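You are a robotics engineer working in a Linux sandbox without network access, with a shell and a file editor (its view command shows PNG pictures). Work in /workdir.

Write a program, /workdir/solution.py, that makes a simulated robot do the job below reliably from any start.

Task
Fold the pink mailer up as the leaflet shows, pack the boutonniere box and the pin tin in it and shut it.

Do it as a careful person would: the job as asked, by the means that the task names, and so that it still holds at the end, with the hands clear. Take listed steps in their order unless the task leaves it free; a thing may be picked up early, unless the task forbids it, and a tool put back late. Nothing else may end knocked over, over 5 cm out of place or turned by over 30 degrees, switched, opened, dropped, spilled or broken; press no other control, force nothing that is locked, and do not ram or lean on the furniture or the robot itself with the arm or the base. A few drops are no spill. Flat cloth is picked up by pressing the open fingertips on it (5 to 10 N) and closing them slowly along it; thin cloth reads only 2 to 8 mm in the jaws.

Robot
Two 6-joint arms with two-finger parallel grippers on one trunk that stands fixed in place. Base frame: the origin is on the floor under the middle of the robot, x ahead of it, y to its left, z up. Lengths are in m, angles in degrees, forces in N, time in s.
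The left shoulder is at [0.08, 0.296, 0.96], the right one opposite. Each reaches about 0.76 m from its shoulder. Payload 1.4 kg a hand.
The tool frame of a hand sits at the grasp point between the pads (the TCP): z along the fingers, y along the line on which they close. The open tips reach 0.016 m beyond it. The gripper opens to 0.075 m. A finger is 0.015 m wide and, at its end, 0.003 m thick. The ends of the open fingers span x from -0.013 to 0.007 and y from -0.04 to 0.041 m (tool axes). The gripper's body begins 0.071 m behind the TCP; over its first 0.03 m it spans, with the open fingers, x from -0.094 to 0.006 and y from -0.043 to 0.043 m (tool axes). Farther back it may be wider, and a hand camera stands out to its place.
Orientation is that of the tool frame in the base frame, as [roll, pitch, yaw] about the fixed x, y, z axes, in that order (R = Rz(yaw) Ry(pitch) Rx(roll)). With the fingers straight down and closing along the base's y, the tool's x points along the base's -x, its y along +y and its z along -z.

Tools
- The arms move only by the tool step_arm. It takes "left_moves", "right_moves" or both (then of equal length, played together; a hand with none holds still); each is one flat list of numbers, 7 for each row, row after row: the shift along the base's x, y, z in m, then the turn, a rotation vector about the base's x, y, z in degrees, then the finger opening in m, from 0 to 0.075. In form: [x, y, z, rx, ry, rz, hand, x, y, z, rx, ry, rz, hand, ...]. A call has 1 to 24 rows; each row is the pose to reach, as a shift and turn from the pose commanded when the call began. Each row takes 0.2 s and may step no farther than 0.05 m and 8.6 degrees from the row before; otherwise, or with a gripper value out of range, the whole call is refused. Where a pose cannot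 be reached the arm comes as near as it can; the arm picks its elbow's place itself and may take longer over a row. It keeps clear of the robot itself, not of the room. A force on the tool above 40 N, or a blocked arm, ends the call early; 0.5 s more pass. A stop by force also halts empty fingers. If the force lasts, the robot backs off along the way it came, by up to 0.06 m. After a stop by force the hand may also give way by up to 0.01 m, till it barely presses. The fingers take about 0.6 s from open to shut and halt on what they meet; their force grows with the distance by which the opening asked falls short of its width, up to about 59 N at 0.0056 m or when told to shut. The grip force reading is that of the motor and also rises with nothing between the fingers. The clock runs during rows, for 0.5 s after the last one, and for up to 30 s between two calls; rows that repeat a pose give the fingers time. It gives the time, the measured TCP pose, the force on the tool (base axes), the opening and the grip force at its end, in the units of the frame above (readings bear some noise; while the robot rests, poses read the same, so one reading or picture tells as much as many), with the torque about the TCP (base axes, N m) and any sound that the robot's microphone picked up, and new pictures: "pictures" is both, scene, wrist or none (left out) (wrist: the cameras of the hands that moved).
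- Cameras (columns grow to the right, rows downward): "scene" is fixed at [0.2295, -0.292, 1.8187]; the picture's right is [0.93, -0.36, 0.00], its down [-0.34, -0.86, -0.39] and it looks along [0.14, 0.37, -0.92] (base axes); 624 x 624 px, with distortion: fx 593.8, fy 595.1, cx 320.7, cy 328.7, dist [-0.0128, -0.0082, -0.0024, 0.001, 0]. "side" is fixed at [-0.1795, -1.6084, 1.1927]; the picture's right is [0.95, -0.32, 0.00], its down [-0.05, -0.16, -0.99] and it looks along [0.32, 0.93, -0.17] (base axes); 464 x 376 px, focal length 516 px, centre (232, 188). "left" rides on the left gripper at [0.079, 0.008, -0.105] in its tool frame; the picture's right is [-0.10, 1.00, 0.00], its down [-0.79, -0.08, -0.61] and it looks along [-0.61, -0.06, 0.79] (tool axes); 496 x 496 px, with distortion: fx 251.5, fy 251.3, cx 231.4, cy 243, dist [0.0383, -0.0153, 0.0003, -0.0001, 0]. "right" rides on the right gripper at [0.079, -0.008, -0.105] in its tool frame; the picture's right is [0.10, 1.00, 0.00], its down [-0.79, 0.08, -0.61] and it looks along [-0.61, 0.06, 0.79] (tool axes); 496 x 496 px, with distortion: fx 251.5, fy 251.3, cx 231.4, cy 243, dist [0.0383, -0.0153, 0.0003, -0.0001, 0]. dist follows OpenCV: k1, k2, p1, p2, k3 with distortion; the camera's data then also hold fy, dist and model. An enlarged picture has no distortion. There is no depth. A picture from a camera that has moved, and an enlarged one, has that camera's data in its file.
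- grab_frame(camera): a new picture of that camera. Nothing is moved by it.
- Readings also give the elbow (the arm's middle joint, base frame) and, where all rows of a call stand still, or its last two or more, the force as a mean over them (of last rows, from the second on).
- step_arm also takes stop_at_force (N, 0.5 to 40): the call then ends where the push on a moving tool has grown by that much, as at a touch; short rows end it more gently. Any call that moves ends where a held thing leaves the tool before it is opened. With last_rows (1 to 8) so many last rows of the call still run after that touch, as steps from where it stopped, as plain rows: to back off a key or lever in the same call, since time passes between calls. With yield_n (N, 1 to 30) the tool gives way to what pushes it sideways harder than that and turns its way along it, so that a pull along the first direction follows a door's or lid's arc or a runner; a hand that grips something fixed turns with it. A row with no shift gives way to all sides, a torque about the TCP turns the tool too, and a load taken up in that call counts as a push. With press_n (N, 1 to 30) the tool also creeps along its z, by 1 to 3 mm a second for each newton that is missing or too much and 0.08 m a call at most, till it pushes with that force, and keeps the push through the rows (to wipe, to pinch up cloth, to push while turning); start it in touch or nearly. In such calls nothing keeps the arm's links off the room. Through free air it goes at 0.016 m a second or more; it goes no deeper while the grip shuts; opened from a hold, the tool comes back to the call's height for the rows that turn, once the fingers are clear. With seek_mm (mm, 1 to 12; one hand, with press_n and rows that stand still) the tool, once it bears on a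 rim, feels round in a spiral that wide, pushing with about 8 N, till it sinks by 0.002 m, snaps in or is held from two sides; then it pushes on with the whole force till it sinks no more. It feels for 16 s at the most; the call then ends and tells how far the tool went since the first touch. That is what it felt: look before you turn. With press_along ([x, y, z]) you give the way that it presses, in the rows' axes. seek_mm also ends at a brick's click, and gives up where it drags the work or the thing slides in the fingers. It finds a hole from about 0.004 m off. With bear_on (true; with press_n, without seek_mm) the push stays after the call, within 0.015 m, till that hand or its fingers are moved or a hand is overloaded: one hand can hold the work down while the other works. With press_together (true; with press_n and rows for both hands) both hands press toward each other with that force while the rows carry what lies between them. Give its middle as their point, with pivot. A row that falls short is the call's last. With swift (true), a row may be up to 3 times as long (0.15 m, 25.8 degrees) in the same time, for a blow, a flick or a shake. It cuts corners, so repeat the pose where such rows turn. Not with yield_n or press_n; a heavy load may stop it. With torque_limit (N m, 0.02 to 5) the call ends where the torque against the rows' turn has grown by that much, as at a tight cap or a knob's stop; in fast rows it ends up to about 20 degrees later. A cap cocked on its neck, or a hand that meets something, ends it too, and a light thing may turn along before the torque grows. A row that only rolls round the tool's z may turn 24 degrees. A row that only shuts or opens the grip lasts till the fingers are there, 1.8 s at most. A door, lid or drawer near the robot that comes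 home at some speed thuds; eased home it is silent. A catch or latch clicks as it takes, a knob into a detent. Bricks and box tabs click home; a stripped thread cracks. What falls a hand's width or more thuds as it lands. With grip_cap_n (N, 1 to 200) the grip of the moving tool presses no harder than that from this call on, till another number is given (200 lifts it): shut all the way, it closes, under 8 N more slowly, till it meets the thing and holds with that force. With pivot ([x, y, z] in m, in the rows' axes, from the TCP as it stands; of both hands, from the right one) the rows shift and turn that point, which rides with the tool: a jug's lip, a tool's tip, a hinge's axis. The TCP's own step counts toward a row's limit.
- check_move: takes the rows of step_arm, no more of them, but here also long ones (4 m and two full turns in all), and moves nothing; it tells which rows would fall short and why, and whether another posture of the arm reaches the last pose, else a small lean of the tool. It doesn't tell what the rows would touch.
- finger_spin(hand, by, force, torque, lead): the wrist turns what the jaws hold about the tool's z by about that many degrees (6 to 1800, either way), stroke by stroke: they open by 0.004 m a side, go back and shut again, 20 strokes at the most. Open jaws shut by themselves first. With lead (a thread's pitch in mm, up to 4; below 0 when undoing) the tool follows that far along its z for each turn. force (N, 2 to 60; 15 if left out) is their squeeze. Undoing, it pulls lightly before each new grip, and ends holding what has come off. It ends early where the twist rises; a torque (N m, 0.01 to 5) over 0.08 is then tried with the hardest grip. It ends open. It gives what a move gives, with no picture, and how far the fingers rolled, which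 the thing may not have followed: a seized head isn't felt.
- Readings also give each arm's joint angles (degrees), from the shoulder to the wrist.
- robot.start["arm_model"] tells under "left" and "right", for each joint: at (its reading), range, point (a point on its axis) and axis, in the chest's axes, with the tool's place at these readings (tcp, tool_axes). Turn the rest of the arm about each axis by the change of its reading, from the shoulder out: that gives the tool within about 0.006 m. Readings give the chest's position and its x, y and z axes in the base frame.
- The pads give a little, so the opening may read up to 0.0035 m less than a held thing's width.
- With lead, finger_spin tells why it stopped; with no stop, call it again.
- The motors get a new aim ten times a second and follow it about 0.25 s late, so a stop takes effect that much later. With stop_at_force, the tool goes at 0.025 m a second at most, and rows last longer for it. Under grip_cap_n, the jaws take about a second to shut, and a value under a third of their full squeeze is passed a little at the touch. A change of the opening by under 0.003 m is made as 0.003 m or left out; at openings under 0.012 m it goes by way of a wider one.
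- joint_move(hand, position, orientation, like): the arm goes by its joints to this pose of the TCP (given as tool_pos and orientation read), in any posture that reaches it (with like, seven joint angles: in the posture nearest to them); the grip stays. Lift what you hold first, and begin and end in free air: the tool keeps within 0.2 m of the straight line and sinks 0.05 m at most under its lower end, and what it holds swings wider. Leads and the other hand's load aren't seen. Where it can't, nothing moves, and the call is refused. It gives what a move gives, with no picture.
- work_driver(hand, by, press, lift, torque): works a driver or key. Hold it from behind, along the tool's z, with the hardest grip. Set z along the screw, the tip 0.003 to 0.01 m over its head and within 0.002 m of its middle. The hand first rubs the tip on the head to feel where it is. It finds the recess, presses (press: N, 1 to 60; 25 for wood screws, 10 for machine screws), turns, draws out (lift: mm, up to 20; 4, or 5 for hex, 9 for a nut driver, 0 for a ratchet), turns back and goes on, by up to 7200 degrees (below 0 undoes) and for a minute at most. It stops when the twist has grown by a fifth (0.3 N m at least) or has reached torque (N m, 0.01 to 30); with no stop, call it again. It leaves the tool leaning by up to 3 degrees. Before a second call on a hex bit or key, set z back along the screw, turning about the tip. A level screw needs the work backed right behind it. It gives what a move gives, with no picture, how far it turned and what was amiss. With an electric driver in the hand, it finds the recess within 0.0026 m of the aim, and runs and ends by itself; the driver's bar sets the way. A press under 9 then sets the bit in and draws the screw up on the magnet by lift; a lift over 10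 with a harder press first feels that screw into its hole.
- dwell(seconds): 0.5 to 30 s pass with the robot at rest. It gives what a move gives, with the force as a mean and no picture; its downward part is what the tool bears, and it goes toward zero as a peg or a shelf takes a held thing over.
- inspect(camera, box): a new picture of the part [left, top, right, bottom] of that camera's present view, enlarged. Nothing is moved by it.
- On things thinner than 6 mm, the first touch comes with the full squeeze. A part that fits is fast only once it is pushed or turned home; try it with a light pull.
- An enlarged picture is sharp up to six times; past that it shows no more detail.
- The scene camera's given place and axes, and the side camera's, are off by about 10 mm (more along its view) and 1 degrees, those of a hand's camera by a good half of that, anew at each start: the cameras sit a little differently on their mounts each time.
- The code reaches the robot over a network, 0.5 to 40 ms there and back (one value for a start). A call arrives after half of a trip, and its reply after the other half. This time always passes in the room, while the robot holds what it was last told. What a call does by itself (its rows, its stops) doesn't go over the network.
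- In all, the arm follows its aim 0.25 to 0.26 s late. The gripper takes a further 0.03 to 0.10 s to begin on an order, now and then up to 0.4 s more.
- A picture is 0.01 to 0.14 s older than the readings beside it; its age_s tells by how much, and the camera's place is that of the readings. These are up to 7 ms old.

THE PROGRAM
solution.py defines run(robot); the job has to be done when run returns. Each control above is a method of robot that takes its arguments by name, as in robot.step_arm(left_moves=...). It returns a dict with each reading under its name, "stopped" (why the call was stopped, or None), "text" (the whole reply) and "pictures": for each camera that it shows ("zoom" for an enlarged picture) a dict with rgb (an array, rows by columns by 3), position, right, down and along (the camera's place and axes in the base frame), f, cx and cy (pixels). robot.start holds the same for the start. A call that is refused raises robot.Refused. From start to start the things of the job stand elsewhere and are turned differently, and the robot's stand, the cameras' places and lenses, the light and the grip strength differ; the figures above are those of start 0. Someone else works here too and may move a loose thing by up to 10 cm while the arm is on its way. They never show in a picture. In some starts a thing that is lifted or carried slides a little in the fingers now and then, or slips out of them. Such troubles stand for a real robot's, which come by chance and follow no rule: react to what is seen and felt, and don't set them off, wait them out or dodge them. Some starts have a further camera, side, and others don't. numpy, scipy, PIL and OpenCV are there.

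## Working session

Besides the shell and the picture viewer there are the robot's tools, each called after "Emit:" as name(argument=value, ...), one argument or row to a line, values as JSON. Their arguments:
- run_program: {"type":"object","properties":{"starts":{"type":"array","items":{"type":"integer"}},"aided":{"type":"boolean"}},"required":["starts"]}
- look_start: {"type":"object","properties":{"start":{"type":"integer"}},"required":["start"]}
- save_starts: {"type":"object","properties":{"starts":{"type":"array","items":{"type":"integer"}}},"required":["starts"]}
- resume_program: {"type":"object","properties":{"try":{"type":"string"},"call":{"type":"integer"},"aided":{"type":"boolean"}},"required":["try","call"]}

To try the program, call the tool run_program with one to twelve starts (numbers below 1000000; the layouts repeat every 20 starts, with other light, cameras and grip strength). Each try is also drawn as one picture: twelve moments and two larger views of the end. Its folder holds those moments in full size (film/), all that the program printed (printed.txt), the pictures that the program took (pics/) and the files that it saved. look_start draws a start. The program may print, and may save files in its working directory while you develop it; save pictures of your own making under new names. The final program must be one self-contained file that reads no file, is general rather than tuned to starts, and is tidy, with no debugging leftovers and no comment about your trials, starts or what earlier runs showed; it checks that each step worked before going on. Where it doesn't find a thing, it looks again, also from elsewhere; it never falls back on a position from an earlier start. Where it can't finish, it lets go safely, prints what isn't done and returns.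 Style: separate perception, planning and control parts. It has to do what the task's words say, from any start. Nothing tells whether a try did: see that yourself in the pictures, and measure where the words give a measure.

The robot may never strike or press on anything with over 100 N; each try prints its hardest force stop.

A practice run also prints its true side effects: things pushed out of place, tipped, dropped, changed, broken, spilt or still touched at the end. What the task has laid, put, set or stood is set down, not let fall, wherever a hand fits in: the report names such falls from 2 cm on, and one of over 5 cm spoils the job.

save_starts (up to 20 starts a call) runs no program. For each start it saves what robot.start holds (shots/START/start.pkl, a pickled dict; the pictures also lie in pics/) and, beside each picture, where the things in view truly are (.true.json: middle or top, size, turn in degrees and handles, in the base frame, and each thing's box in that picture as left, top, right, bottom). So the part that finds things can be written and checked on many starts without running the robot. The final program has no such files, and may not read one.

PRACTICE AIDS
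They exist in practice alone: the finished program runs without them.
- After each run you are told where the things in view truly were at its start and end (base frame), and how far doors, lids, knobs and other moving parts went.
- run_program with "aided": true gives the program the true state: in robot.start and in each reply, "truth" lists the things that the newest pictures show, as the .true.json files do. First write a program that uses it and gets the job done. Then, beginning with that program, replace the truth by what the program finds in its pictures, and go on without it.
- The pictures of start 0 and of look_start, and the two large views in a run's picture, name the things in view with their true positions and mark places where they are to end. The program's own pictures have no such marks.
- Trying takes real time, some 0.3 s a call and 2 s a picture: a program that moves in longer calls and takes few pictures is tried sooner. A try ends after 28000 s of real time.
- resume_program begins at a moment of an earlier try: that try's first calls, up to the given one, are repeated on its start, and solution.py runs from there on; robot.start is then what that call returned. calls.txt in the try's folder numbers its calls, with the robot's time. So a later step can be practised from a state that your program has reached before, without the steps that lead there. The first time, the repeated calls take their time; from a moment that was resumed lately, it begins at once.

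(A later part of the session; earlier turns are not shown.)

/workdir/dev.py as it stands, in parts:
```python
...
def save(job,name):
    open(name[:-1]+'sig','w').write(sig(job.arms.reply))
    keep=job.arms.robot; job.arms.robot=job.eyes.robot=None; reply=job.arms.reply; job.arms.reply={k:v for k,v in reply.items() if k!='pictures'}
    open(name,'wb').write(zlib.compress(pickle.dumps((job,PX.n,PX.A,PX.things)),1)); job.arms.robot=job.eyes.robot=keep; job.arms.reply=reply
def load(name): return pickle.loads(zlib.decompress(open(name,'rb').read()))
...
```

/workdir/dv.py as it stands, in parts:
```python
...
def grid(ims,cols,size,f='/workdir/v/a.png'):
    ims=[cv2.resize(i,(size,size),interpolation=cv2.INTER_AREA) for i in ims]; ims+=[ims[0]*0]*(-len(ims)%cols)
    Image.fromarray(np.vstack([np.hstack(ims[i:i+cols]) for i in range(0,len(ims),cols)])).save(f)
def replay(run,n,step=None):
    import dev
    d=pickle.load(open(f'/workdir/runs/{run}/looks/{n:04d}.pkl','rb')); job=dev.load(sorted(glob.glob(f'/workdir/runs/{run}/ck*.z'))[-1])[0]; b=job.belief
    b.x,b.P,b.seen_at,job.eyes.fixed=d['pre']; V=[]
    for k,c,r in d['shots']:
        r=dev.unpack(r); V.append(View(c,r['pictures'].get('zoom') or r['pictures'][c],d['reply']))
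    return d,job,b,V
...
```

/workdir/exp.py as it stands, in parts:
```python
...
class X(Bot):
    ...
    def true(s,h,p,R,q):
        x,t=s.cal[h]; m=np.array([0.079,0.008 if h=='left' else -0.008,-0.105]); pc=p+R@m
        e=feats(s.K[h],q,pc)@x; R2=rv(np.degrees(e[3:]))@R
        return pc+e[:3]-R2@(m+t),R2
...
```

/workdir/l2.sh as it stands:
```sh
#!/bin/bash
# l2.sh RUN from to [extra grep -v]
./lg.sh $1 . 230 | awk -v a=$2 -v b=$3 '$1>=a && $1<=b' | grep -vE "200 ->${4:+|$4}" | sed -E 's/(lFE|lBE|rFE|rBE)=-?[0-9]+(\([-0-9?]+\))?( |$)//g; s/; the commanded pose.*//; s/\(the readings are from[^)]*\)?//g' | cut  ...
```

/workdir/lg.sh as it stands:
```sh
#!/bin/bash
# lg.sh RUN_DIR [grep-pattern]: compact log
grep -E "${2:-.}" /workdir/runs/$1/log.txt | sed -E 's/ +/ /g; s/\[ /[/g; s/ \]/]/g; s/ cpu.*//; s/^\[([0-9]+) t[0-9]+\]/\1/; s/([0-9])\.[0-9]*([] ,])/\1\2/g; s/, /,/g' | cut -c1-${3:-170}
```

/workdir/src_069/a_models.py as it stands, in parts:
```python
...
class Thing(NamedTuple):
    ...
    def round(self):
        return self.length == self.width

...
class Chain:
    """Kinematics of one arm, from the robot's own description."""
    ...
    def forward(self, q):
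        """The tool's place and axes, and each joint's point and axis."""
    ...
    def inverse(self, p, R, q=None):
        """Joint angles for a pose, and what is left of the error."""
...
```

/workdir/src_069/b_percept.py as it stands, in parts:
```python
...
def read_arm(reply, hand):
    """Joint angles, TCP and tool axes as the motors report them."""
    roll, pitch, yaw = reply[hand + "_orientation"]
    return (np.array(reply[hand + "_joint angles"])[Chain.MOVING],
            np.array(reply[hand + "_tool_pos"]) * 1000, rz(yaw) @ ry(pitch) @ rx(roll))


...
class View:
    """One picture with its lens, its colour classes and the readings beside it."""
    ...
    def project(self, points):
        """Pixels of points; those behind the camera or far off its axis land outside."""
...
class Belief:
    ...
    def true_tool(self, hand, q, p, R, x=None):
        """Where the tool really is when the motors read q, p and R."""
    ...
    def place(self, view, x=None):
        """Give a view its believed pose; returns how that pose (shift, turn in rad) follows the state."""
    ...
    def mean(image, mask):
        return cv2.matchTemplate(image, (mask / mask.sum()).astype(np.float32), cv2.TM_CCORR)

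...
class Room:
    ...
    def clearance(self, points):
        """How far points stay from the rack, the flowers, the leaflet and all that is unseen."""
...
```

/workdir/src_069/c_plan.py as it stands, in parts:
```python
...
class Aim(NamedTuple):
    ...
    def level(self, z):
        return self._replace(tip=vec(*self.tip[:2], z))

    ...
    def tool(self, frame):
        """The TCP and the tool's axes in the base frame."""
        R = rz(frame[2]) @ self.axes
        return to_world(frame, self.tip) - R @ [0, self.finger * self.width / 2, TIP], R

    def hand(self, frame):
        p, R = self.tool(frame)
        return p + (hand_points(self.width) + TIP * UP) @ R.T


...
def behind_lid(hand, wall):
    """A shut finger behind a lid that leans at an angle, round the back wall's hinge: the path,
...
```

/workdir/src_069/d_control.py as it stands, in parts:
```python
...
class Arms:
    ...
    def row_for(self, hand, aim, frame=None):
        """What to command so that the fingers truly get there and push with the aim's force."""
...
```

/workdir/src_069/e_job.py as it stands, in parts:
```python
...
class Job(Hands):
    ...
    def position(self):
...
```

```bash
cd /workdir && ./l2.sh 070_start5 1 260 | head -60; grep -h "NOTE" runs/070_start5/log.txt | head -5 | cut -c1-260; python3 - <<'E'
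import json,glob
for f in glob.glob('/workdir/shots/5/pics/*scene*.true.json'):
    for t in json.load(open(f))['things'] if isinstance(json.load(open(f)),dict) else json.load(open(f)):
        if 'mailer' not in t['name']: print(t['name'],t.get('centre'),t.get('size'))
E
```

```text
3 look survey s [99] [307 88 -5] d[6 -3 0]
11 find survey bou None [505 -109 -40] true [494 -122 -41 12]
11 find survey pin None [290 400 0] true [287 394 136 9]
14 look survey slr [100,99,97] [308 100 -3] d[7 8 1]
14 ===== 1 slide the mailer before the robot
18 find position>park>pick bou right [505 -109 -39] true [494 -122 -41 12]
22 jaws position>park>pick r 30 15 -> 44 
32 look prise>act>approach r [76] [308 101 -3] d[6 9 0]
39 touch position>prise>act r [0 -153 3] tip [-0 -153 4] F [-0,-0,7]
48 look position>prise sr [97,84] [308 102 -3] d[7 8 0] rI=13
51 look prise>act>approach r [84] [308 103 -3] d[6 9 0] rI=13
57 touch position>prise>act r [0 -153 3] tip [-1 -153 4] F [-1,-2,6]
66 look position>prise sr [98,87] [309 102 -3] d[7 9 0] rI=24
70 look drag>scoop>approach r [88] [309 103 -3] d[7 9 0] rI=24
77 jaws position>drag>scoop r 0 25 -> 2 
79 look position>drag s [99] [322 -5 -1] d[8 10 0] rT=0(4) rI=39(34)
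85 look position>drag slr [100,100,99] [322 -5 -1] d[8 9 0] rI=27(25)
86 find position bou None [551 -219 0] true [540 -234 -1 12]
86 find position pin None [290 401 0] true [287 394 136 9]
86 ===== 2 lift the lid
89 look prise>act>approach l [99] [322 -5 -1] d[9 9 0] rI=27(25)
94 touch lift_lid>prise>act l [187 63 6] tip [186 64 7] F [-1,-1,6]
103 look lift_lid>prise sl [100,99] [321 -6 -1] d[8 9 0] lW=16 rI=26
106 look prise>act>approach l [99] [321 -5 -1] d[8 9 0] lW=16 rI=26
110 touch lift_lid>prise>act l [187 63 6] tip [186 63 7] F [-3,2,6]
119 look lift_lid>prise sl [98,99] [322 -4 -1] d[9 9 0] lW=31 rI=26
123 look lift_lid>holding>approach r [93] [322 -4 -1] d[8 10 0] lW=31 rI=26
132 touch lift_lid>holding r [-18 -18 5] tip [-17 -18 5] F [-2,-0,9]
136 look lift>scoop>approach l [97] [321 -4 -1] d[8 10 0] lW=31 rI=26
142 jaws lift_lid>lift>scoop l 0 25 -> 2 
151 follow lift_lid>lift l aim [93 100 127] tip [94 100 128] lead [-4 -2 -0] F [2,-1,2]
158 look lift_lid sl [92,96] [322 -4 -0] d[8 9 0] B=25 lW=31 rI=26
159 NOTE stopped in row 17 (left hand): the arm was blocked
159 BACK OFF ('left',) lift_lid stopped in row 17 (left hand): the arm was blocked
164 look lift_lid sl [91,96] [323 -4 -0] d[8 9 0] B=25 lW=32 rI=26
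165 NOTE stopped in row 17 (left hand): the arm was blocked (forearm on something outside); the commanded pos 17 (left hand): the arm was blocked (forearm on something ou
165 BACK OFF ('left',) lift_lid stopped in row 17 (left hand): the arm was blocked (forearm on something outside); the commanded pos
170 look lift_lid sl [90,97] [323 -4 -0] d[8 9 0] B=25 lW=32 rI=26
173 look lift_lid>swing_lid>approach l [86] [323 -4 -0] d[8 9 0] B=25 lW=31 rI=26
190 follow lift_lid>swing_lid l aim [31 62 97] tip [31 62 98] lead [-4 0 -1] F [-0,-1,-0]
197 look lift_lid sl [7,5] [13,6] [99,93] [99,93] [99,94] [284 -24 11] d[10 9 0] B=43 lW=31 rI=25
201 ===== 3 loosen the walls from the table
204 look prise>act>approach l [69] [283 -25 12] d[10 10 1] B=43 lW=31 rI=25
210 touch loosen_walls>prise>act l [0 153 4] tip [0 152 4] F [0,0,6]
219 look loosen_walls>prise sl [94,62] [284 -27 12] d[9 9 0] B=36(32) L=-3(1?) lI=11 lW=32 rI=25
222 look prise>act>approach l [75] [284 -27 12] d[9 9 1] B=36(32) L=-3(1?) lI=11 lW=32 rI=25
228 touch loosen_walls>prise>act l [0 153 4] tip [-0 153 5] F [0,0,6]
237 look loosen_walls>prise sl [100,65] [283 -28 12] d[9 9 0] B=35(33) K=3(0?) lI=21 lW=32 rI=25
241 look drag>scoop>approach r [89] [283 -28 12] d[9 10 1] B=34 lI=21 lW=32 rI=25
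248 jaws bring_out>drag>scoop r 0 25 -> 2 
250 look loosen_walls>bring_out>drag s [96] [399 -9 1] d[9 11 0] B=34 K=3(0?) lI=22 lW=32 rT=0(4) rI=40(35)
256 look loosen_walls>bring_out>drag slr [96,100,91] [399 -8 1] d[8 11 0] B=34 lI=22 lW=32 rI=29(26)
259 look prise>act>approach r [83] [400 -8 0] d[9 11 0] B=34 lI=22 lW=32 rI=29(26)
[159 t230] NOTE stopped in row 17 (left hand): the arm was blocked; the commanded pose is now the measured one stopped in row 17 (left hand): the arm was blocked; the commanded pose is now the measured one lift_lid>swing_lid>approach
[165 t242] NOTE stopped in row 17 (left hand): the arm was blocked (forearm on something outside); the commanded pos 17 (left hand): the arm was blocked (forearm on something outside); the commanded pose is now the measured one lift_lid>swing_lid>approach
[673 t1000] NOTE  heard: click, click side_wall>roll>latch
[792 t1148] NOTE  heard: click, click side_wall>roll>latch
boutonniere box [0.494, -0.122, 0.742] [0.09, 0.046, 0.024]
pin tin [0.287, 0.394, 0.739] [0.048, 0.048, 0.018]
short cream rose [0.286, 0.483, 0.808] [0.046, 0.046, 0.14]
short cream rose [0.196, 0.483, 0.808] [0.046, 0.046, 0.14]
short red rose [0.286, 0.559, 0.808] [0.046, 0.046, 0.14]
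rose rack [0.24, 0.522, 0.755] [0.12, 0.14, 0.05]
```

```bash
cd /workdir && cat > t_fore.py <<'E'
import sys; sys.path.insert(0,'/workdir')
from dv import *; import dev; from e_job import *
d,job,b,V=replay('070_start5',158); b.x,b.P=d['post']; ch=b.chains[LEFT]
path,beside,start=behind_lid(LEFT,25)
print(beside)
for aim in (beside.level(150),beside.level(90),beside.level(max(beside.tip[2],40)),beside,path(start)):
    p,R,w=job.arms.row_for(LEFT,aim); q,e=ch.inverse(p,R); P=ch.forward(q)[2]; print(q.round(),e,(P-[0,0,730]).round().tolist())
grid([v.rgb.astype(np.uint8) for v in V],2,500)
E
python3 t_fore.py; ls runs/070_start5/pics | sed -n 1,200p | grep png | tr '\n' ' ' | cut -c1-1500
```

```text
Aim(tip=array([156.4, 190. ,  25.2]), axes=array([[-1. ,  0. ,  0.1],
       [-0.1,  0.4, -0.9],
       [-0. , -0.9, -0.4]]), width=0.0, finger=0, force=(0, 0, 0), jaws=None)
[-7. 52. 75. 60. 19. -5.] 0.011772224727697027 [[60.0, 300.0, 189.0], [80.0, 302.0, 230.0], [286.0, 327.0, 393.0], [517.0, 354.0, 295.0], [549.0, 357.0, 217.0], [512.0, 320.0, 210.0]]
[-7. 59. 77. 51. 19. -5.] 0.01342879510789614 [[60.0, 300.0, 189.0], [80.0, 302.0, 230.0], [304.0, 329.0, 367.0], [517.0, 354.0, 235.0], [548.0, 358.0, 157.0], [512.0, 320.0, 150.0]]
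[-7. 66. 76. 45. 19. -5.] 0.023639119228463585 [[60.0, 300.0, 189.0], [80.0, 302.0, 230.0], [319.0, 331.0, 339.0], [517.0, 354.0, 185.0], [548.0, 358.0, 107.0], [511.0, 320.0, 100.0]]
[-7. 68. 75. 44. 19. -5.] 0.02926528365281625 [[60.0, 300.0, 189.0], [80.0, 302.0, 230.0], [323.0, 331.0, 330.0], [517.0, 354.0, 170.0], [548.0, 358.0, 92.0], [511.0, 320.0, 85.0]]
[ 9. 62. 91. -2. 23. 33.] 0.002267407539884669 [[60.0, 300.0, 189.0], [80.0, 297.0, 230.0], [310.0, 258.0, 353.0], [471.0, 232.0, 161.0], [541.0, 220.0, 115.0], [508.0, 193.0, 84.0]]
000_left.png 000_right.png 000_scene.png 000_side.png 002_scene.png 003_zoom.png 005_left.png 005_right.png 006_left.png 006_right.png 008_left.png 008_right.png 009_left.png 009_right.png 011_left.png 011_right.png 012_left.png 012_right.png 015_zoom.png 016_left.png 017_zoom.png 022_right.png 039_right.png 057_zoom.png 058_right.png 062_right.png 078_zoom.png 079_right.png 084_zoom.png 095_zoom.png 101_zoom.png 102_zoom.png 103_zoom.png 104_scene.png 108_left.png 123_zoom.png 124_left.png 127_left.png 141_zoom.png 142_left.png 147_right.png 161_left.png 185_zoom.png 186_left.png 192_zoom.png 193_zoom.png 199_zoom.png 200_zoom.png 203_left.png 227_zoom.png 228_zoom.png 229_scene.png 237_left.png 252_zoom.png 253_left.png 256_left.png 271_zoom.png 272_left.png 276_zoom.png 286_zoom.png 290_zoom.png 291_zoom.png 292_zoom.png 295_right.png 311_zoom.png 312_right.png 315_right.png 334_zoom.png 335_right.png 340_right.png 352_left.png 374_zoom.png 375_zoom.png 382_zoom.png 390_zoom.png 394_zoom.png 395_zoom.png 396_zoom.png 399_right.png 414_left.png 415_scene.png 418_zoom.png 419_zoom.png 422_left.png 449_zoom.png 450_zoom.png 457_right.png 458_scene.png 462_zoom.png 463_zoom.png 464_zoom.png 467_left.png 478_zoom.png 479_zoom.png 480_zoom.png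 484_right.png 494_left.png 515_zoom.png 516_zoom.png 519_left.png 
```

```bash
cd /workdir && python3 -c "
from PIL import Image
c=Image.new('RGB',(1248,1000))
c.paste(Image.open('runs/070_start5/pics/002_scene.png'),(0,0)); c.paste(Image.open('runs/070_start5/pics/229_scene.png'),(624,0)); c.paste(Image.open('runs/070_start5/pics/203_left.png').resize((376,376)),(0,624)); c.paste(Image.open('runs/070_start5/pics/000_side.png'),(400,624)); c.save('v/a.png')"; grep -n -i "blocked" -r runs/070_start5/printed.txt | head
```

```text
(no output)
```

View /workdir/v/a.png

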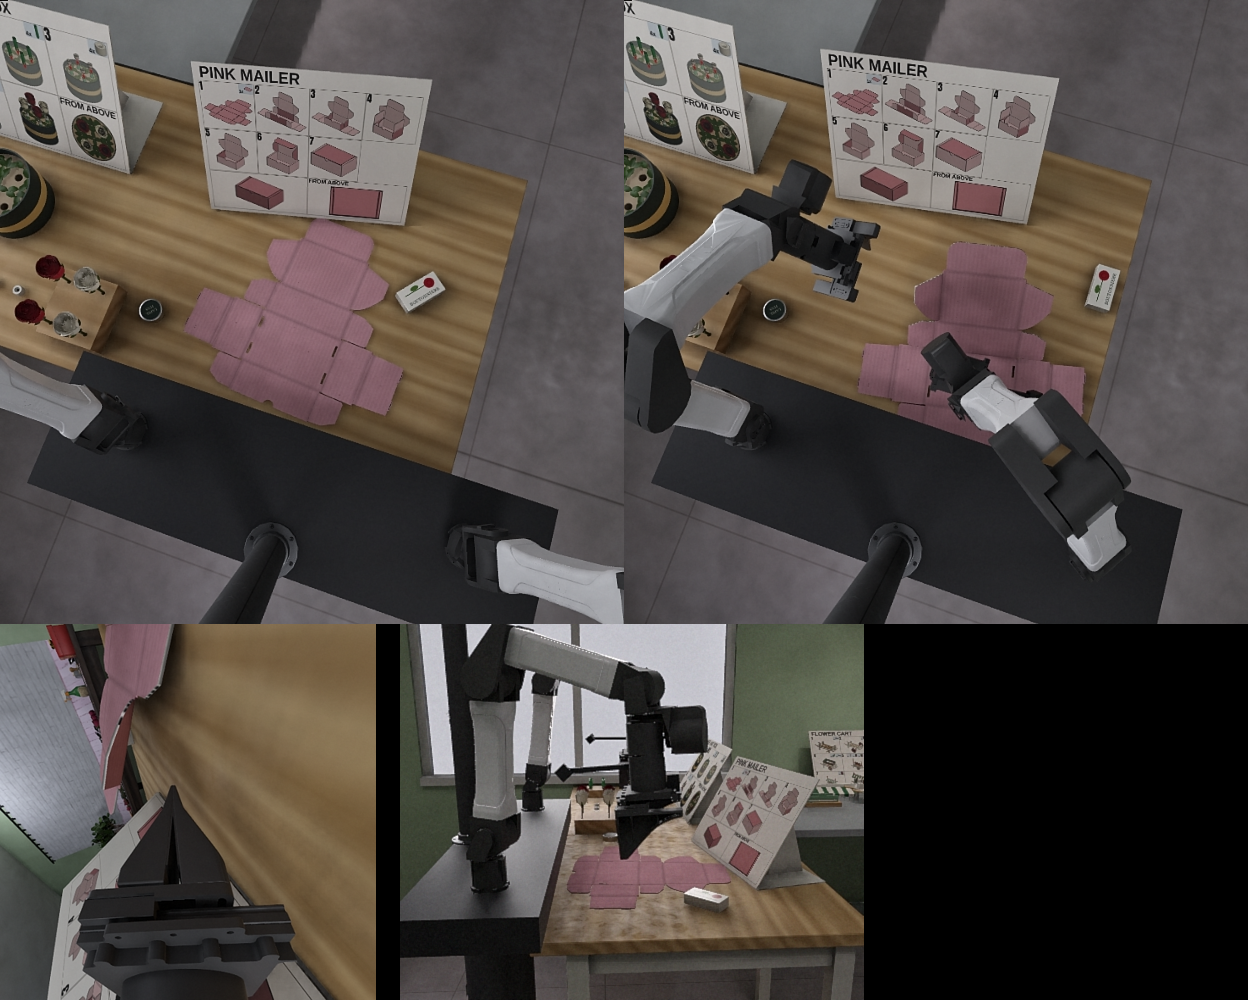

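```bash
cd /workdir && cat > t_f.py <<'E'
import sys,pickle,glob,numpy as np
np.set_printoptions(suppress=True,precision=1,linewidth=200)
run,a,b=sys.argv[1],int(sys.argv[2]),int(sys.argv[3])
for f in sorted(glob.glob(f'/workdir/runs/{run}/looks/*.pkl')):
    n=int(f[-8:-4])
    if a<=n<=b:
        r=pickle.load(open(f,'rb'))['reply']; print(n,*[(np.array(r[h+'_tool_pos'])*1000,r[h+'_wrist_force']) for h in ('left','right')])
E
python3 t_f.py 070_start5 130 200; python3 t_f.py 070_start12 175 225; ./l2.sh 070_start12 160 200; cat runs/070_start5/printed.txt | tail -20 | cut -c1-300
```

```text
136 (array([504.2, 122.7, 798.6]), [-1.5, 0.5, 0.6]) (array([302.6, -44.1, 745.4]), [-2.5, -1.6, 23.9])
158 (array([370.9, 214.6, 920.7]), [1.8, 0.1, -0.8]) (array([303.3, -44. , 745.3]), [-2.5, -1.1, 24.3])
164 (array([370.6, 214.5, 923.1]), [1.8, 1.4, -0.6]) (array([306.4, -42.3, 747.6]), [-0.8, -1.1, 2.2])
170 (array([369.3, 213.5, 922.7]), [1.9, 1.0, -0.3]) (array([306.6, -42. , 748.1]), [-0.1, -0.4, 2.4])
173 (array([480.1, 193.7, 787. ]), [0.9, -0.8, 0.7]) (array([306.7, -42. , 748.1]), [-0.4, 1.0, 0.8])
197 (array([372.5, 214. , 924.1]), [1.4, 0.0, 0.5]) (array([306. , -43.2, 748.1]), [0.0, -1.2, 0.8])
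175 (array([381.9, 226.3, 918.8]), [0.7, -0.7, -0.3]) (array([341. , -25.5, 775.4]), [-0.1, 0.9, 0.4])
188 (array([561.3, 147.9, 787.4]), [-3.7, -0.3, 0.9]) (array([344.4, -21. , 748.4]), [-1.7, 0.0, 22.4])
197 (array([382.1, 225.8, 918.6]), [2.0, 0.5, 1.1]) (array([349.8, -19.7, 751.9]), [-0.5, -0.6, 5.5])
212 (array([382. , 225.2, 917. ]), [2.8, -0.9, 0.8]) (array([349.7, -19.6, 751.9]), [-0.3, -1.7, 5.0])
162 touch lift_lid>prise>act l [187 63 6] tip [187 63 8] F [-1,1,5]
171 look lift_lid>prise sl [80,92] [369 -6 -1] d[-4 -4 -0] lW=18 rI=27(26)
175 look lift_lid>holding>approach r [93] [369 -6 -1] d[-5 -4 -0] lW=18 rI=27(26)
184 touch lift_lid>holding r [-18 -18 5] tip [-18 -19 3] F [-3,-2,5]
188 look lift>scoop>approach l [98] [370 -6 -1] d[-4 -4 -0] lW=18 rI=27(26)
191 NOTE stopped in row 11 (right hand): the force on the tool passed its limit at 40 N (the readings are fro ol passed its limit at 40 N 
191 BACK OFF ('left',) lift_lid stopped in row 11 (right hand): the force on the tool passed its limit at 40 N (the readings are fro
197 look lift_lid sl [86,90] [369 -6 -1] d[-4 -4 -0] lW=19 rI=27
198 NOTE (row 9: the arm can't take that pose from this posture; 0 m and 2 degrees) lift>scoop>approach
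UNFINISHED pack the pin tin the pin tin could not be picked up
```

```bash
cd /workdir && python3 t_f.py 070_start1 100 165; cat >> t_fore.py <<'E'
room=job.planner.room; v=room.view
def cast(u,w,z):
    d=v.axes@np.r_[(vec(u,w)-v.centre)/v.focal,1]; return v.position+d*(730+z-v.position[2])/d[2]
print('leaflet foot',cast(212,208,0),cast(408,224,0),'other',cast(127,172,0))
for aim in (beside.level(150),beside.level(90),beside.level(max(beside.tip[2],40)),beside,path(start)):
    p,R,w=job.arms.row_for(LEFT,aim); q,e=ch.inverse(*aim.tool(b.pose)); P,A=ch.forward(q)[2:]
    far=P[4]+A[4]*52; print(A[4].round(2),(far-[0,0,730]).round(),room.clearance(far[None]), room.clearance(aim.hand(b.pose)).min())
d,job,b,V=replay('070_start5',173); q=read_arm(d['reply'],LEFT)[0]; print(q, ch.forward(q)[2]-[0,0,730])
E
python3 t_fore.py | tail -14
```

```text
100 (array([382.3, 219.8, 915.2]), [2.4, -0.7, 0.3]) (array([ 382.6, -248.7,  917.2]), [-0.4, 0.0, 0.0])
104 (array([382.1, 220. , 915.1]), [1.3, 0.1, -0.1]) (array([343.6, -47.5, 772.3]), [-0.5, -0.3, -0.5])
129 (array([388.4, 220. , 920.7]), [2.1, -0.2, 0.4]) (array([350.4, -41.5, 747.9]), [-2.6, 0.7, 24.8])
146 (array([394.4, 219.1, 923.3]), [1.8, 0.4, 0.3]) (array([350.6, -41.5, 747.9]), [-4.0, -0.3, 24.2])
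161 (array([398.7, 217.6, 927.4]), [2.4, -0.8, 0.2]) (array([350.7, -41.5, 747.9]), [-2.7, -1.0, 22.8])
[-7. 68. 75. 44. 19. -5.] 0.02926528365281625 [[60.0, 300.0, 189.0], [80.0, 302.0, 230.0], [323.0, 331.0, 330.0], [517.0, 354.0, 170.0], [548.0, 358.0, 92.0], [511.0, 320.0, 85.0]]
[ 9. 62. 91. -2. 23. 33.] 0.002267407539884669 [[60.0, 300.0, 189.0], [80.0, 297.0, 230.0], [310.0, 258.0, 353.0], [471.0, 232.0, 161.0], [541.0, 220.0, 115.0], [508.0, 193.0, 84.0]]
leaflet foot [547.  370.4 730. ] [648.2 -43.6 730. ] other [566.8 581.6 730. ]
[ 1.   0.1 -0.1] [603. 364. 214.] [56.] 21.470448610270296
[ 1.   0.1 -0.1] [603. 364. 154.] [24.] 19.987598419189453
[ 1.   0.1 -0.1] [603. 364. 104.] [-4.] 16.0
[ 1.   0.1 -0.1] [603. 364.  89.] [-11.2] 8.0
[ 0.9 -0.1  0.5] [589. 212. 143.] [65.5] 36.0
[-6.8 66.1 74.7 45.5 19.3 -5.9] [[ 60.  299.9 189.2]
 [ 79.9 302.3 230.1]
 [319.6 330.8 337.1]
 [519.5 354.6 185.1]
 [550.4 358.4 107.2]
 [514.1 320.5 100. ]]
```

```bash
cd /workdir && ./l2.sh 070_start5 255 420 | head -40; ./lg.sh 070_start5 "NOTE|BACK" | tail -n +5
```

```text
256 look loosen_walls>bring_out>drag slr [96,100,91] [399 -8 1] d[8 11 0] B=34 lI=22 lW=32 rI=29(26)
259 look prise>act>approach r [83] [400 -8 0] d[9 11 0] B=34 lI=22 lW=32 rI=29(26)
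266 touch loosen_walls>prise>act r [-51 -45 4] tip [-51 -44 5] F [-1,-1,5]
275 look loosen_walls>prise sr [93,96] [400 -8 1] d[8 11 1] F=10 B=34 lI=22 lW=32 rI=28(26)
278 look prise>act>approach r [99] [400 -8 1] d[8 11 1] F=10 B=34 lI=22 lW=32 rI=28(26)
288 touch loosen_walls>prise>act r [-51 -45 4] tip [-51 -45 4] F [-0,-1,10]
297 look loosen_walls>prise sr [94,98] [400 -8 1] d[8 11 1] F=22 B=34 lI=22 lW=32 rI=26
298 ===== 4 fold up the back wall
301 look back_wall>holding>approach r [91] [401 -8 1] d[9 11 1] F=22 B=34 lI=22 lW=32 rI=27
309 touch back_wall>holding r [0 -146 5] tip [0 -145 5] F [-1,-1,6]
313 look back_wall>swing_lid>approach l [87] [401 -8 1] d[8 9 0] F=22 B=33 lI=22 lW=32 rI=27
328 follow back_wall>swing_lid l aim [-29 62 52] tip [-30 61 52] lead [-8 4 -8] F [2,-0,4]
334 look back_wall sl [80,62] [399 -6 1] d[8 11 0] F=22 B=97(87!) L=-2(13!) K=4(0?) lBE=-12(-1?!) lI=22 lW=31(26) rBE=-14(-7!) rI=27
338 ===== 5 fold up the front wall
341 look drag>scoop>approach r [60] [400 -6 1] d[9 10 1] F=22 B=96(87?!) L=-2(13?!) K=4(0?) lI=22 lW=31(26) rBE=-15(-7!) rI=27(25)
346 jaws bring_out>drag>scoop r 0 25 -> 2 
348 look front_wall>bring_out>drag s [82] [422 -7 0] d[8 11 1] F=22 B=94(85!) L=-2(13?!) K=6(0?) lI=22 lW=32(26) rBE=-15(-7!) rT=0(4) rI=39(34)
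354 look front_wall>bring_out>drag slr [81,68,62] [422 -6 0] d[8 11 0] F=22 B=93(85?!) L=-0(13?!) K=6(0?) lI=22 lW=30(26) rBE=-13(-7!) rI=28(26)
357 look front_wall>holding>approach r [63] [423 -6 0] d[9 11 0] F=22 B=92(85!) L=-0(12!) K=6(0) lI=22 lW=30(26) rBE=-13(-7!) rI=28(26)
367 touch front_wall>holding r [23 -38 6] tip [21 -38 6] F [-0,-0,6]
372 look front_wall>act>approach l [7] [17,16] [84,76] [90,81] [93,85] [426 27 3] d[7 11 0] F=22 B=83(80) L=7(12) K=6(0?) lI=22 lW=29(26?) rI=28(25)
372 BACK OFF ('left',) front_wall the mailer has moved
376 look front_wall sl [95,86] [427 27 4] d[7 11 0] F=22 B=81 L=10(12) K=3(0?) lI=22 lW=26 rI=27(25)
379 look front_wall>act>approach l [88] [427 26 4] d[7 11 1] F=22 B=81 L=10(12) K=3(0?) lI=22 lW=26 rI=27(25)
399 follow front_wall>act l aim [-15 51 26] tip [-11 46 31] lead [0 3 -3] F [-6,2,12]
405 look front_wall sl [95,87] [435 29 -0] d[7 11 0] F=74 B=81 L=11 lI=22 lW=27 rI=27(25)
409 ===== 6 fold in the first two ears
413 look recentre>front_gripped>approach r [8] [28,38] [90,84] [90,84] [91,82] [446 53 0] d[8 12 0] F=74 B=77(76) L=9(10) lI=22 lW=26 rI=27(25)
413 BACK OFF ('left','right') the mailer has moved
419 look find_again slr [95,94,81] [445 53 0] d[7 11 1] F=74 B=76 L=10 lI=22 lW=26 rI=26
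372 BACK OFF ('left',) front_wall the mailer has moved
413 BACK OFF ('left','right') the mailer has moved
673 NOTE heard: click,click side_wall>roll>latch
792 NOTE heard: click,click side_wall>roll>latch
```

```bash
cd /workdir && for r in 4 5 6 14; do echo start $r; ./lg.sh 070_start$r "front_wall|first_ears>|first two" 150 | sed -E 's/ (F|B|L|K|l[A-Z]+|r[A-Z]+)=.*//' | head -12; done; python3 t_f.py 070_start5 357 413; python3 t_f.py 070_start4 360 420;  python3 t_f.py 070_start6 350 410
```

```text
start 4
363 look front_wall>holding>approach r [93] [422 -8 0] d[0 6 0]
375 touch front_wall>holding r [23 -38 6] tip [23 -37 6] F [-1,-1,7]
380 look front_wall>act>approach l [14] [20,29] [61,82] [93,79] [94,85] [424 12 3] d[0 6 1]
380 BACK OFF ('left',) front_wall the mailer has moved
384 look front_wall sl [96,93] [424 11 3] d[0 5 1]
387 look front_wall>act>approach l [79] [423 11 3] d[-0 5 1]
407 follow front_wall>act l aim [-11 53 29] tip [-10 51 31] lead [6 -1 0] F [-9,5,16]
413 look front_wall sl [89,86] [427 12 1] d[0 6 1]
417 ===== 6 fold in the first two ears
426 jaws first_ears>recentre>front_gripped r 0 45 -> 2 
428 jaws first_ears>recentre>front_gripped r 30 200 -> 30 
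433 look first_ears>recentre slr [99,89,84] [418 -0 0] d[1 5 0]
start 5
348 look front_wall>bring_out>drag s [82] [422 -7 0] d[8 11 1]
349 jaws front_wall>bring_out>drag r 8 200 -> 8 
354 look front_wall>bring_out>drag slr [81,68,62] [422 -6 0] d[8 11 0]
357 look front_wall>holding>approach r [63] [423 -6 0] d[9 11 0]
367 touch front_wall>holding r [23 -38 6] tip [21 -38 6] F [-0,-0,6]
372 look front_wall>act>approach l [7] [17,16] [84,76] [90,81] [93,85] [426 27 3] d[7 11 0]
372 BACK OFF ('left',) front_wall the mailer has moved
376 look front_wall sl [95,86] [427 27 4] d[7 11 0]
379 look front_wall>act>approach l [88] [427 26 4] d[7 11 1]
399 follow front_wall>act l aim [-15 51 26] tip [-11 46 31] lead [0 3 -3] F [-6,2,12]
405 look front_wall sl [95,87] [435 29 -0] d[7 11 0]
409 ===== 6 fold in the first two ears
start 6
355 look front_wall>holding>approach r [71] [422 -8 0] d[-3 5 0]
363 touch front_wall>holding r [23 -38 6] tip [21 -39 5] F [-3,-3,7]
368 look front_wall>act>approach l [8] [30,15] [92,72] [91,71] [92,93] [427 29 7] d[-4 6 0]
368 BACK OFF ('left',) front_wall the mailer has moved
372 look front_wall sl [94,93] [427 28 7] d[-4 5 0]
375 look front_wall>act>approach l [88] [427 28 7] d[-4 5 0]
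395 follow front_wall>act l aim [-15 51 27] tip [-12 49 30] lead [8 -6 2] F [-14,5,22]
401 look front_wall sl [93,88] [434 28 3] d[-4 6 0]
405 ===== 6 fold in the first two ears
421 jaws first_ears>recentre>front_gripped l 0 45 -> 2 
423 jaws first_ears>recentre>front_gripped l 30 200 -> 30 
428 look first_ears>recentre slr [98,87,76] [416 -7 0] d[-3 5 0]
start 14
348 look front_wall>holding>approach r [82] [421 27 1] d[0 -2 -1]
368 jaws front_wall>bring_out>drag r 8 200 -> 8 
374 look front_wall>bring_out>drag slr [23,22,51] [86,77,69] [88,76,69] [85,77,69] [94,91,89] [416 17 5] d[0 -2 -1]
384 look front_wall>bring_out>drag s [99] [424 24 0] d[0 -3 -1]
385 jaws front_wall>bring_out>drag r 8 200 -> 8 
390 look front_wall>bring_out>drag slr [99,93,92] [424 25 0] d[0 -3 -1]
393 look front_wall>holding>approach r [84] [424 25 0] d[0 -3 -1]
405 touch front_wall>holding r [23 -38 6] tip [23 -38 6] F [-3,-2,8]
409 look front_wall>act>approach l [70] [424 24 0] d[0 -3 -1]
431 follow front_wall>act l aim [-14 52 27] tip [-15 51 29] lead [14 -7 3] F [-12,5,18]
437 look front_wall sl [91,82] [427 25 -1] d[-0 -3 -1]
441 ===== 6 fold in the first two ears
357 (array([368.1, 213.4, 918.6]), [0.1, 0.4, 0.1]) (array([433.4, -95.9, 793.6]), [-1.5, -0.8, 2.0])
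372 (array([289.8,  44.7, 782. ]), [-0.9, 0.2, 0.7]) (array([436.6, -71.8, 737.9]), [-3.9, -1.5, 26.2])
376 (array([369.8, 215.8, 918.3]), [-1.1, 0.1, -0.6]) (array([436.6, -71.7, 738. ]), [-2.4, -2.6, 25.5])
379 (array([290.5,  70.2, 781.2]), [-1.8, 0.9, 1.1]) (array([436.6, -71.7, 738. ]), [-2.5, -2.0, 26.0])
405 (array([369.9, 215.7, 921.7]), [-0.7, -0.2, 0.0]) (array([439.4, -70. , 738.7]), [-1.4, -1.9, 24.7])
413 (array([370.3, 215.6, 922. ]), [-0.8, -0.6, -0.1]) (array([369.3, -23.8, 827.9]), [0.9, 0.3, 0.9])
363 (array([382.6, 218.8, 920.6]), [0.6, 0.1, 0.4]) (array([436.1, -90. , 797.3]), [-1.1, -0.2, 0.4])
380 (array([299.5,  41.7, 791. ]), [-0.1, 1.4, 0.8]) (array([442.2, -60.9, 742.3]), [0.0, -0.9, 21.5])
384 (array([383.9, 220.3, 919.8]), [-0.9, 0.2, -0.5]) (array([442.3, -60.9, 742.2]), [-1.3, -1.3, 21.2])
387 (array([298.4,  54.1, 792. ]), [-0.6, 1.4, 1.5]) (array([442.3, -61. , 742.3]), [0.0, -0.8, 21.7])
413 (array([381.3, 217.7, 919. ]), [-1.6, 0.7, -0.2]) (array([443.5, -61. , 742.3]), [-0.6, -1.3, 20.5])
420 (array([381.7, 217.5, 919.3]), [-0.5, -0.3, 0.4]) (array([371.1, -30.8, 832.1]), [-2.3, -0.8, 0.6])
355 (array([384.7, 215.4, 919.6]), [1.1, 0.6, 0.1]) (array([440.9, -87.3, 798.8]), [-1.2, -1.0, 1.2])
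368 (array([305. ,  35.6, 791.3]), [-1.2, 0.2, 0.7]) (array([443.3, -61.5, 741.2]), [-1.3, -1.3, 25.3])
372 (array([384.5, 217. , 919.1]), [-2.7, -0.4, -0.2]) (array([443.4, -61.4, 741.2]), [-1.2, -1.3, 25.2])
375 (array([301.8,  55.9, 789.9]), [0.1, 0.0, 1.1]) (array([443.4, -61.4, 741.3]), [-1.5, -1.0, 26.7])
401 (array([388. , 218.7, 920.5]), [-2.0, -0.2, -1.9]) (array([449.8, -60.8, 742.9]), [0.6, -1.3, 23.7])
409 (array([388.3, 218.5, 920.8]), [-0.3, -0.6, -0.1]) (array([379.1, -15.9, 833.1]), [-2.4, -1.1, 0.5])
```

```bash
cd /workdir && for r in 3 4 5 6 14; do d=070_start$r; [ $r = 3 ] && continue; ./lg.sh $d "front_wall>holding>approach" 220 | cut -c40-; done; cat > t_v.py <<'E'
import sys; sys.path.insert(0,'/workdir')
from dv import *
ims=[]
for a in sys.argv[2:]:
    r,n=a.split(':'); d,job,b,V=replay(r,int(n)); ims+=[v.rgb.astype(np.uint8) for v in V]
grid(ims,min(len(ims),int(sys.argv[1])),1300//min(len(ims),int(sys.argv[1])) if len(ims)>2 else 520)
E
python3 t_v.py 3 070_start5:357 070_start5:376 070_start4:363 070_start4:384
```

```text
[93] [422 -8 0] d[0 6 0] F=19 B=92 lBE=-22(0?!) lI=26 lW=33 rBE=-22 rI=23
[63] [423 -6 0] d[9 11 0] F=22 B=92(85!) L=-0(12!) K=6(0) lBE=-11(-7?) lI=22 lW=30(26) rBE=-13(-7!) rI=28(26)
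[71] [422 -8 0] d[-3 5 0] F=22 B=94 lBE=-29(0?!) lI=22 lW=32 rBE=-19(-29!) rI=26
[82] [421 27 1] d[0 -2 -1] F=21 B=91 lBE=-20(0?!) lI=23 lW=30 rBE=-20 rI=26
[84] [424 25 0] d[0 -3 -1] F=21 B=83 lBE=-20 lI=22 lW=30 rBE=-20 rI=27(25)
```

View /workdir/v/a.png

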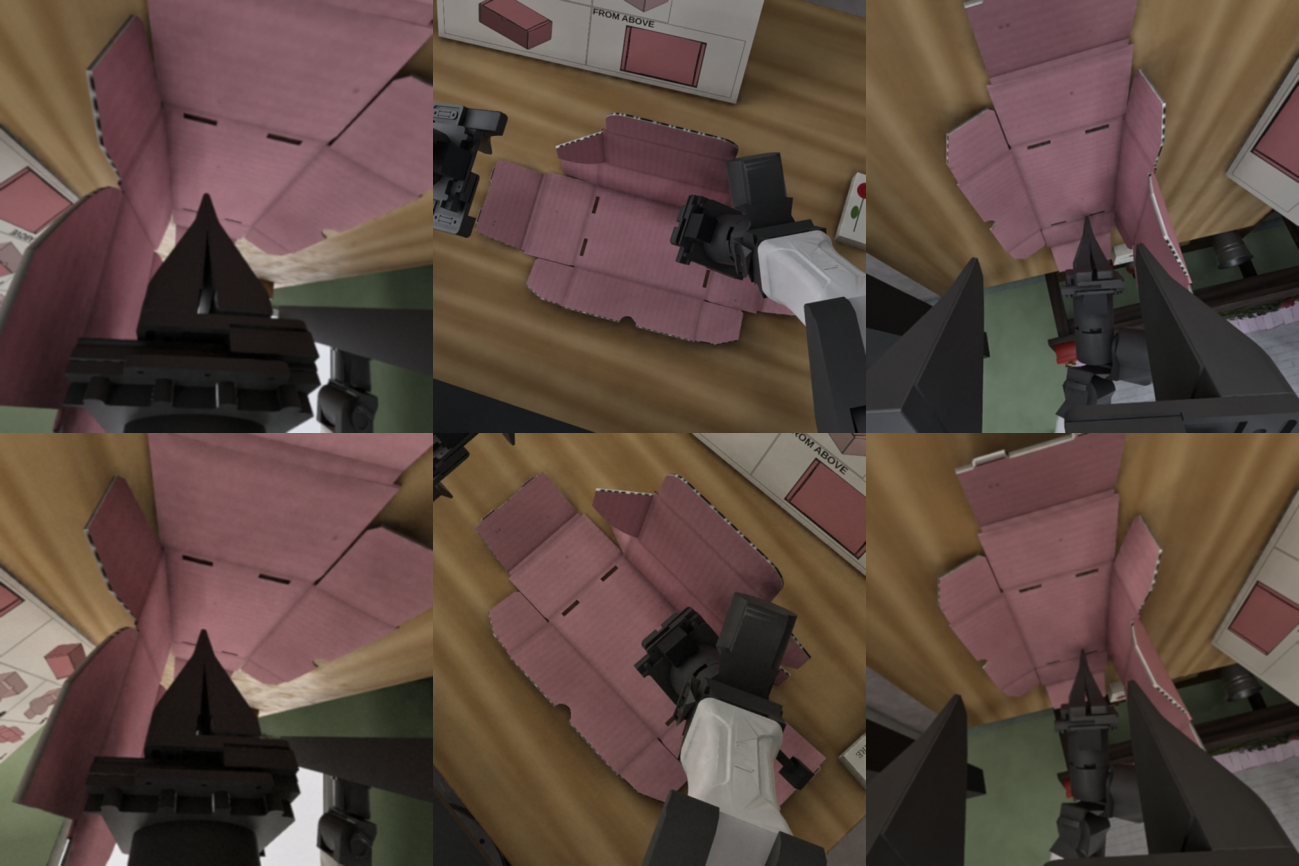

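```bash
cd /workdir && cat > t_blk.py <<'E'
import sys; sys.path.insert(0,'/workdir')
from dv import *; import dev, itertools
def box(ch,q,b,hand,reply):
    qq,p,R=read_arm(reply,hand); P,A=ch.forward(qq)[2:]; pf,Rf=ch.forward(qq)[:2]; pt,Rt=b.true_tool(hand,qq,p,R) if b else (p,R)
    a=A[4]; s=A[3]; u=np.cross(a,s)
    pts=np.array([P[4]+a*i+s*j+u*k for i in (-8,54) for j in (-29,29) for k in (-31,31)])
    return (pts-pf)@(Rt@Rf.T).T+pt
def draw(v,pts,S=3,half=110):
    uv=v.project(pts); im=cv2.resize(v.rgb.astype(np.uint8),None,fx=S,fy=S,interpolation=cv2.INTER_CUBIC); im=(255*(im/255.)**.6).astype(np.uint8)
    for i,j in itertools.combinations(range(8),2):
        if bin(i^j).count('1')==1: cv2.line(im,tuple((uv[i]*S).astype(int)),tuple((uv[j]*S).astype(int)),(0,255,0),1)
    c=(uv.mean(0)*S).astype(int); h=half*S//1; im=np.pad(im,((h,h),(h,h),(0,0))); return im[c[1]:c[1]+2*h,c[0]:c[0]+2*h]
ims=[]
for r,n in (('070_start5',376),('070_start4',384)):
    d,job,b,V=replay(r,n); b.x,b.P=d['post']; b.place(V[0]); ims.append(draw(V[0],box(b.chains[RIGHT],0,b,RIGHT,d['reply']),half=120))
for s in (0,5):
    st=pickle.load(open(f'shots/{s}/start.pkl','rb'))
    for c in ('side','scene'):
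        if c in st['pictures']:
            v=View('scene',st['pictures'][c],st); ims.append(draw(v,box(Chain(st,RIGHT),0,None,RIGHT,st),half=70))
grid(ims,3,430)
E
python3 t_blk.py
```

```text
(no output)
```

View /workdir/v/a.png

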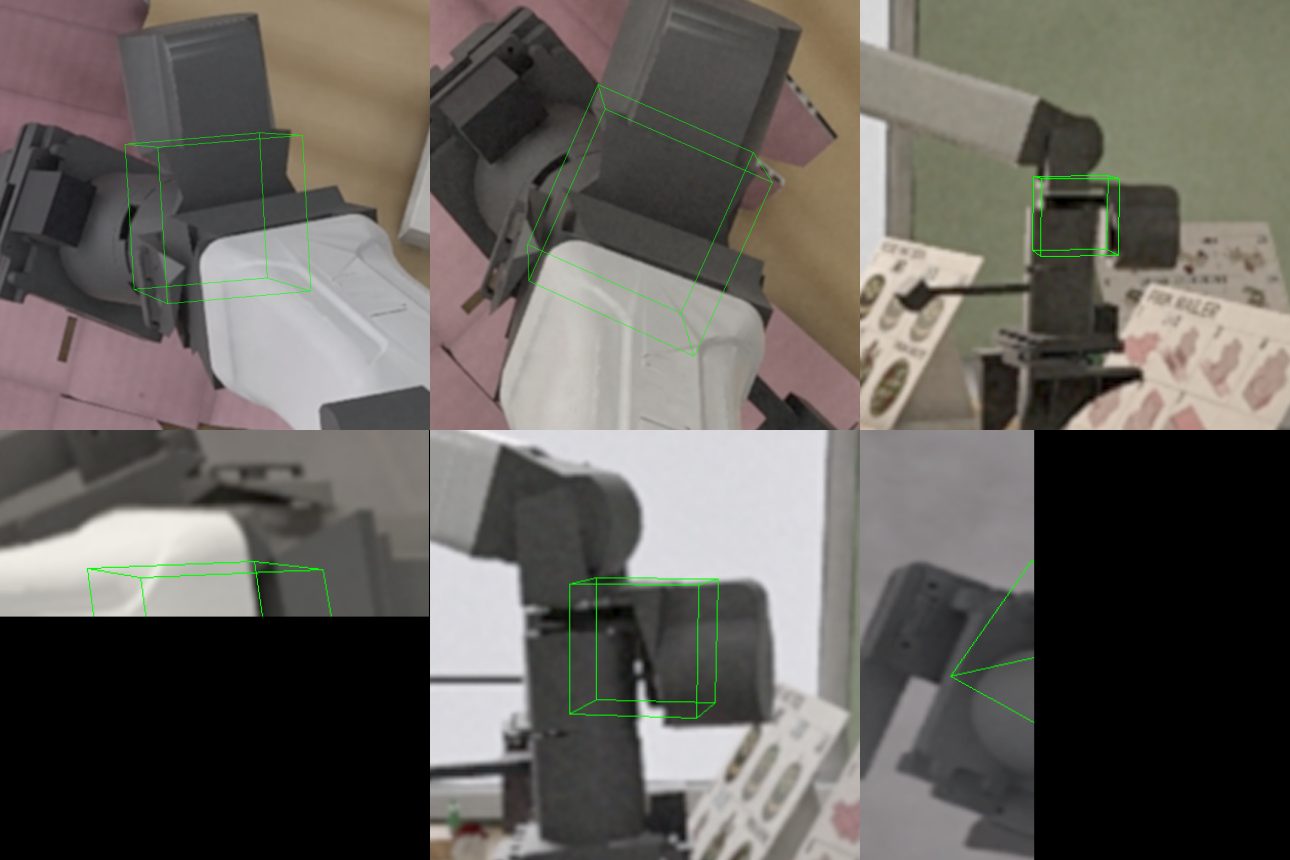

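```bash
cd /workdir && python3 - <<'E'
import sys; sys.path.insert(0,'/workdir')
from dv import *
for s in (0,1,4,5):
    st=pickle.load(open(f'shots/{s}/start.pkl','rb'))
    for h in SIDE:
        c=Chain(st,h); P,A=c.points,c.axes; print(s,h,round((P[4]-P[5])@A[4],1),((P[5]-c.tcp)@c.tool).round(1),((P[4]-c.tcp)@c.tool).round(1),((P[3]-c.tcp)@c.tool).round(1),(c.tcp-np.array(st[h+'_tool_pos'])*1000).round(1),(A[4]@c.tool).round(2))
E
```

```text
0 left 39.5 [ -44.   -0. -131.] [ -82.9   -7.4 -166.3] [ -44.1    0.1 -240.3] [-0.2  0.2 -0.1] [-0.98 -0.19  0.  ]
0 right -39.5 [ -44.    -0.  -131.1] [ -81.2  -13.2 -166.4] [ -43.8   -0.5 -240.4] [ 0.1  0.2 -0.1] [0.94 0.34 0.  ]
1 left 39.5 [ -44.    0. -131.] [ -82.1  -10.4 -166.2] [ -44.     0.2 -240.3] [0.  0.1 0.1] [-0.97 -0.26 -0.  ]
1 right -39.5 [ -44.   -0. -131.] [ -78.6  -19.  -166.2] [ -43.7   -0.6 -240.3] [0.2 0.2 0.1] [ 0.88  0.48 -0.  ]
4 left 39.5 [ -44.    0. -131.] [ -73.3   26.6 -166.3] [ -43.7    0.3 -240.3] [ 0.1  0.1 -0.1] [-0.74  0.67 -0.  ]
4 right -39.5 [ -43.9   -0.  -131. ] [ -71.9   27.9 -166.3] [ -44.2   -0.3 -240.3] [0.2 0.2 0. ] [ 0.71 -0.71 -0.  ]
5 left 39.5 [ -44.    0. -131.] [ -83.4   -1.9 -166.3] [ -44.     0.5 -240.3] [-0.1  0.1  0.2] [-1.   -0.05 -0.  ]
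5 right -39.5 [ -44.     0.1 -131. ] [ -81.6  -11.8 -166.3] [ -43.8   -0.4 -240.3] [ 0.3 -0.2  0.2] [0.95 0.3  0.  ]
```

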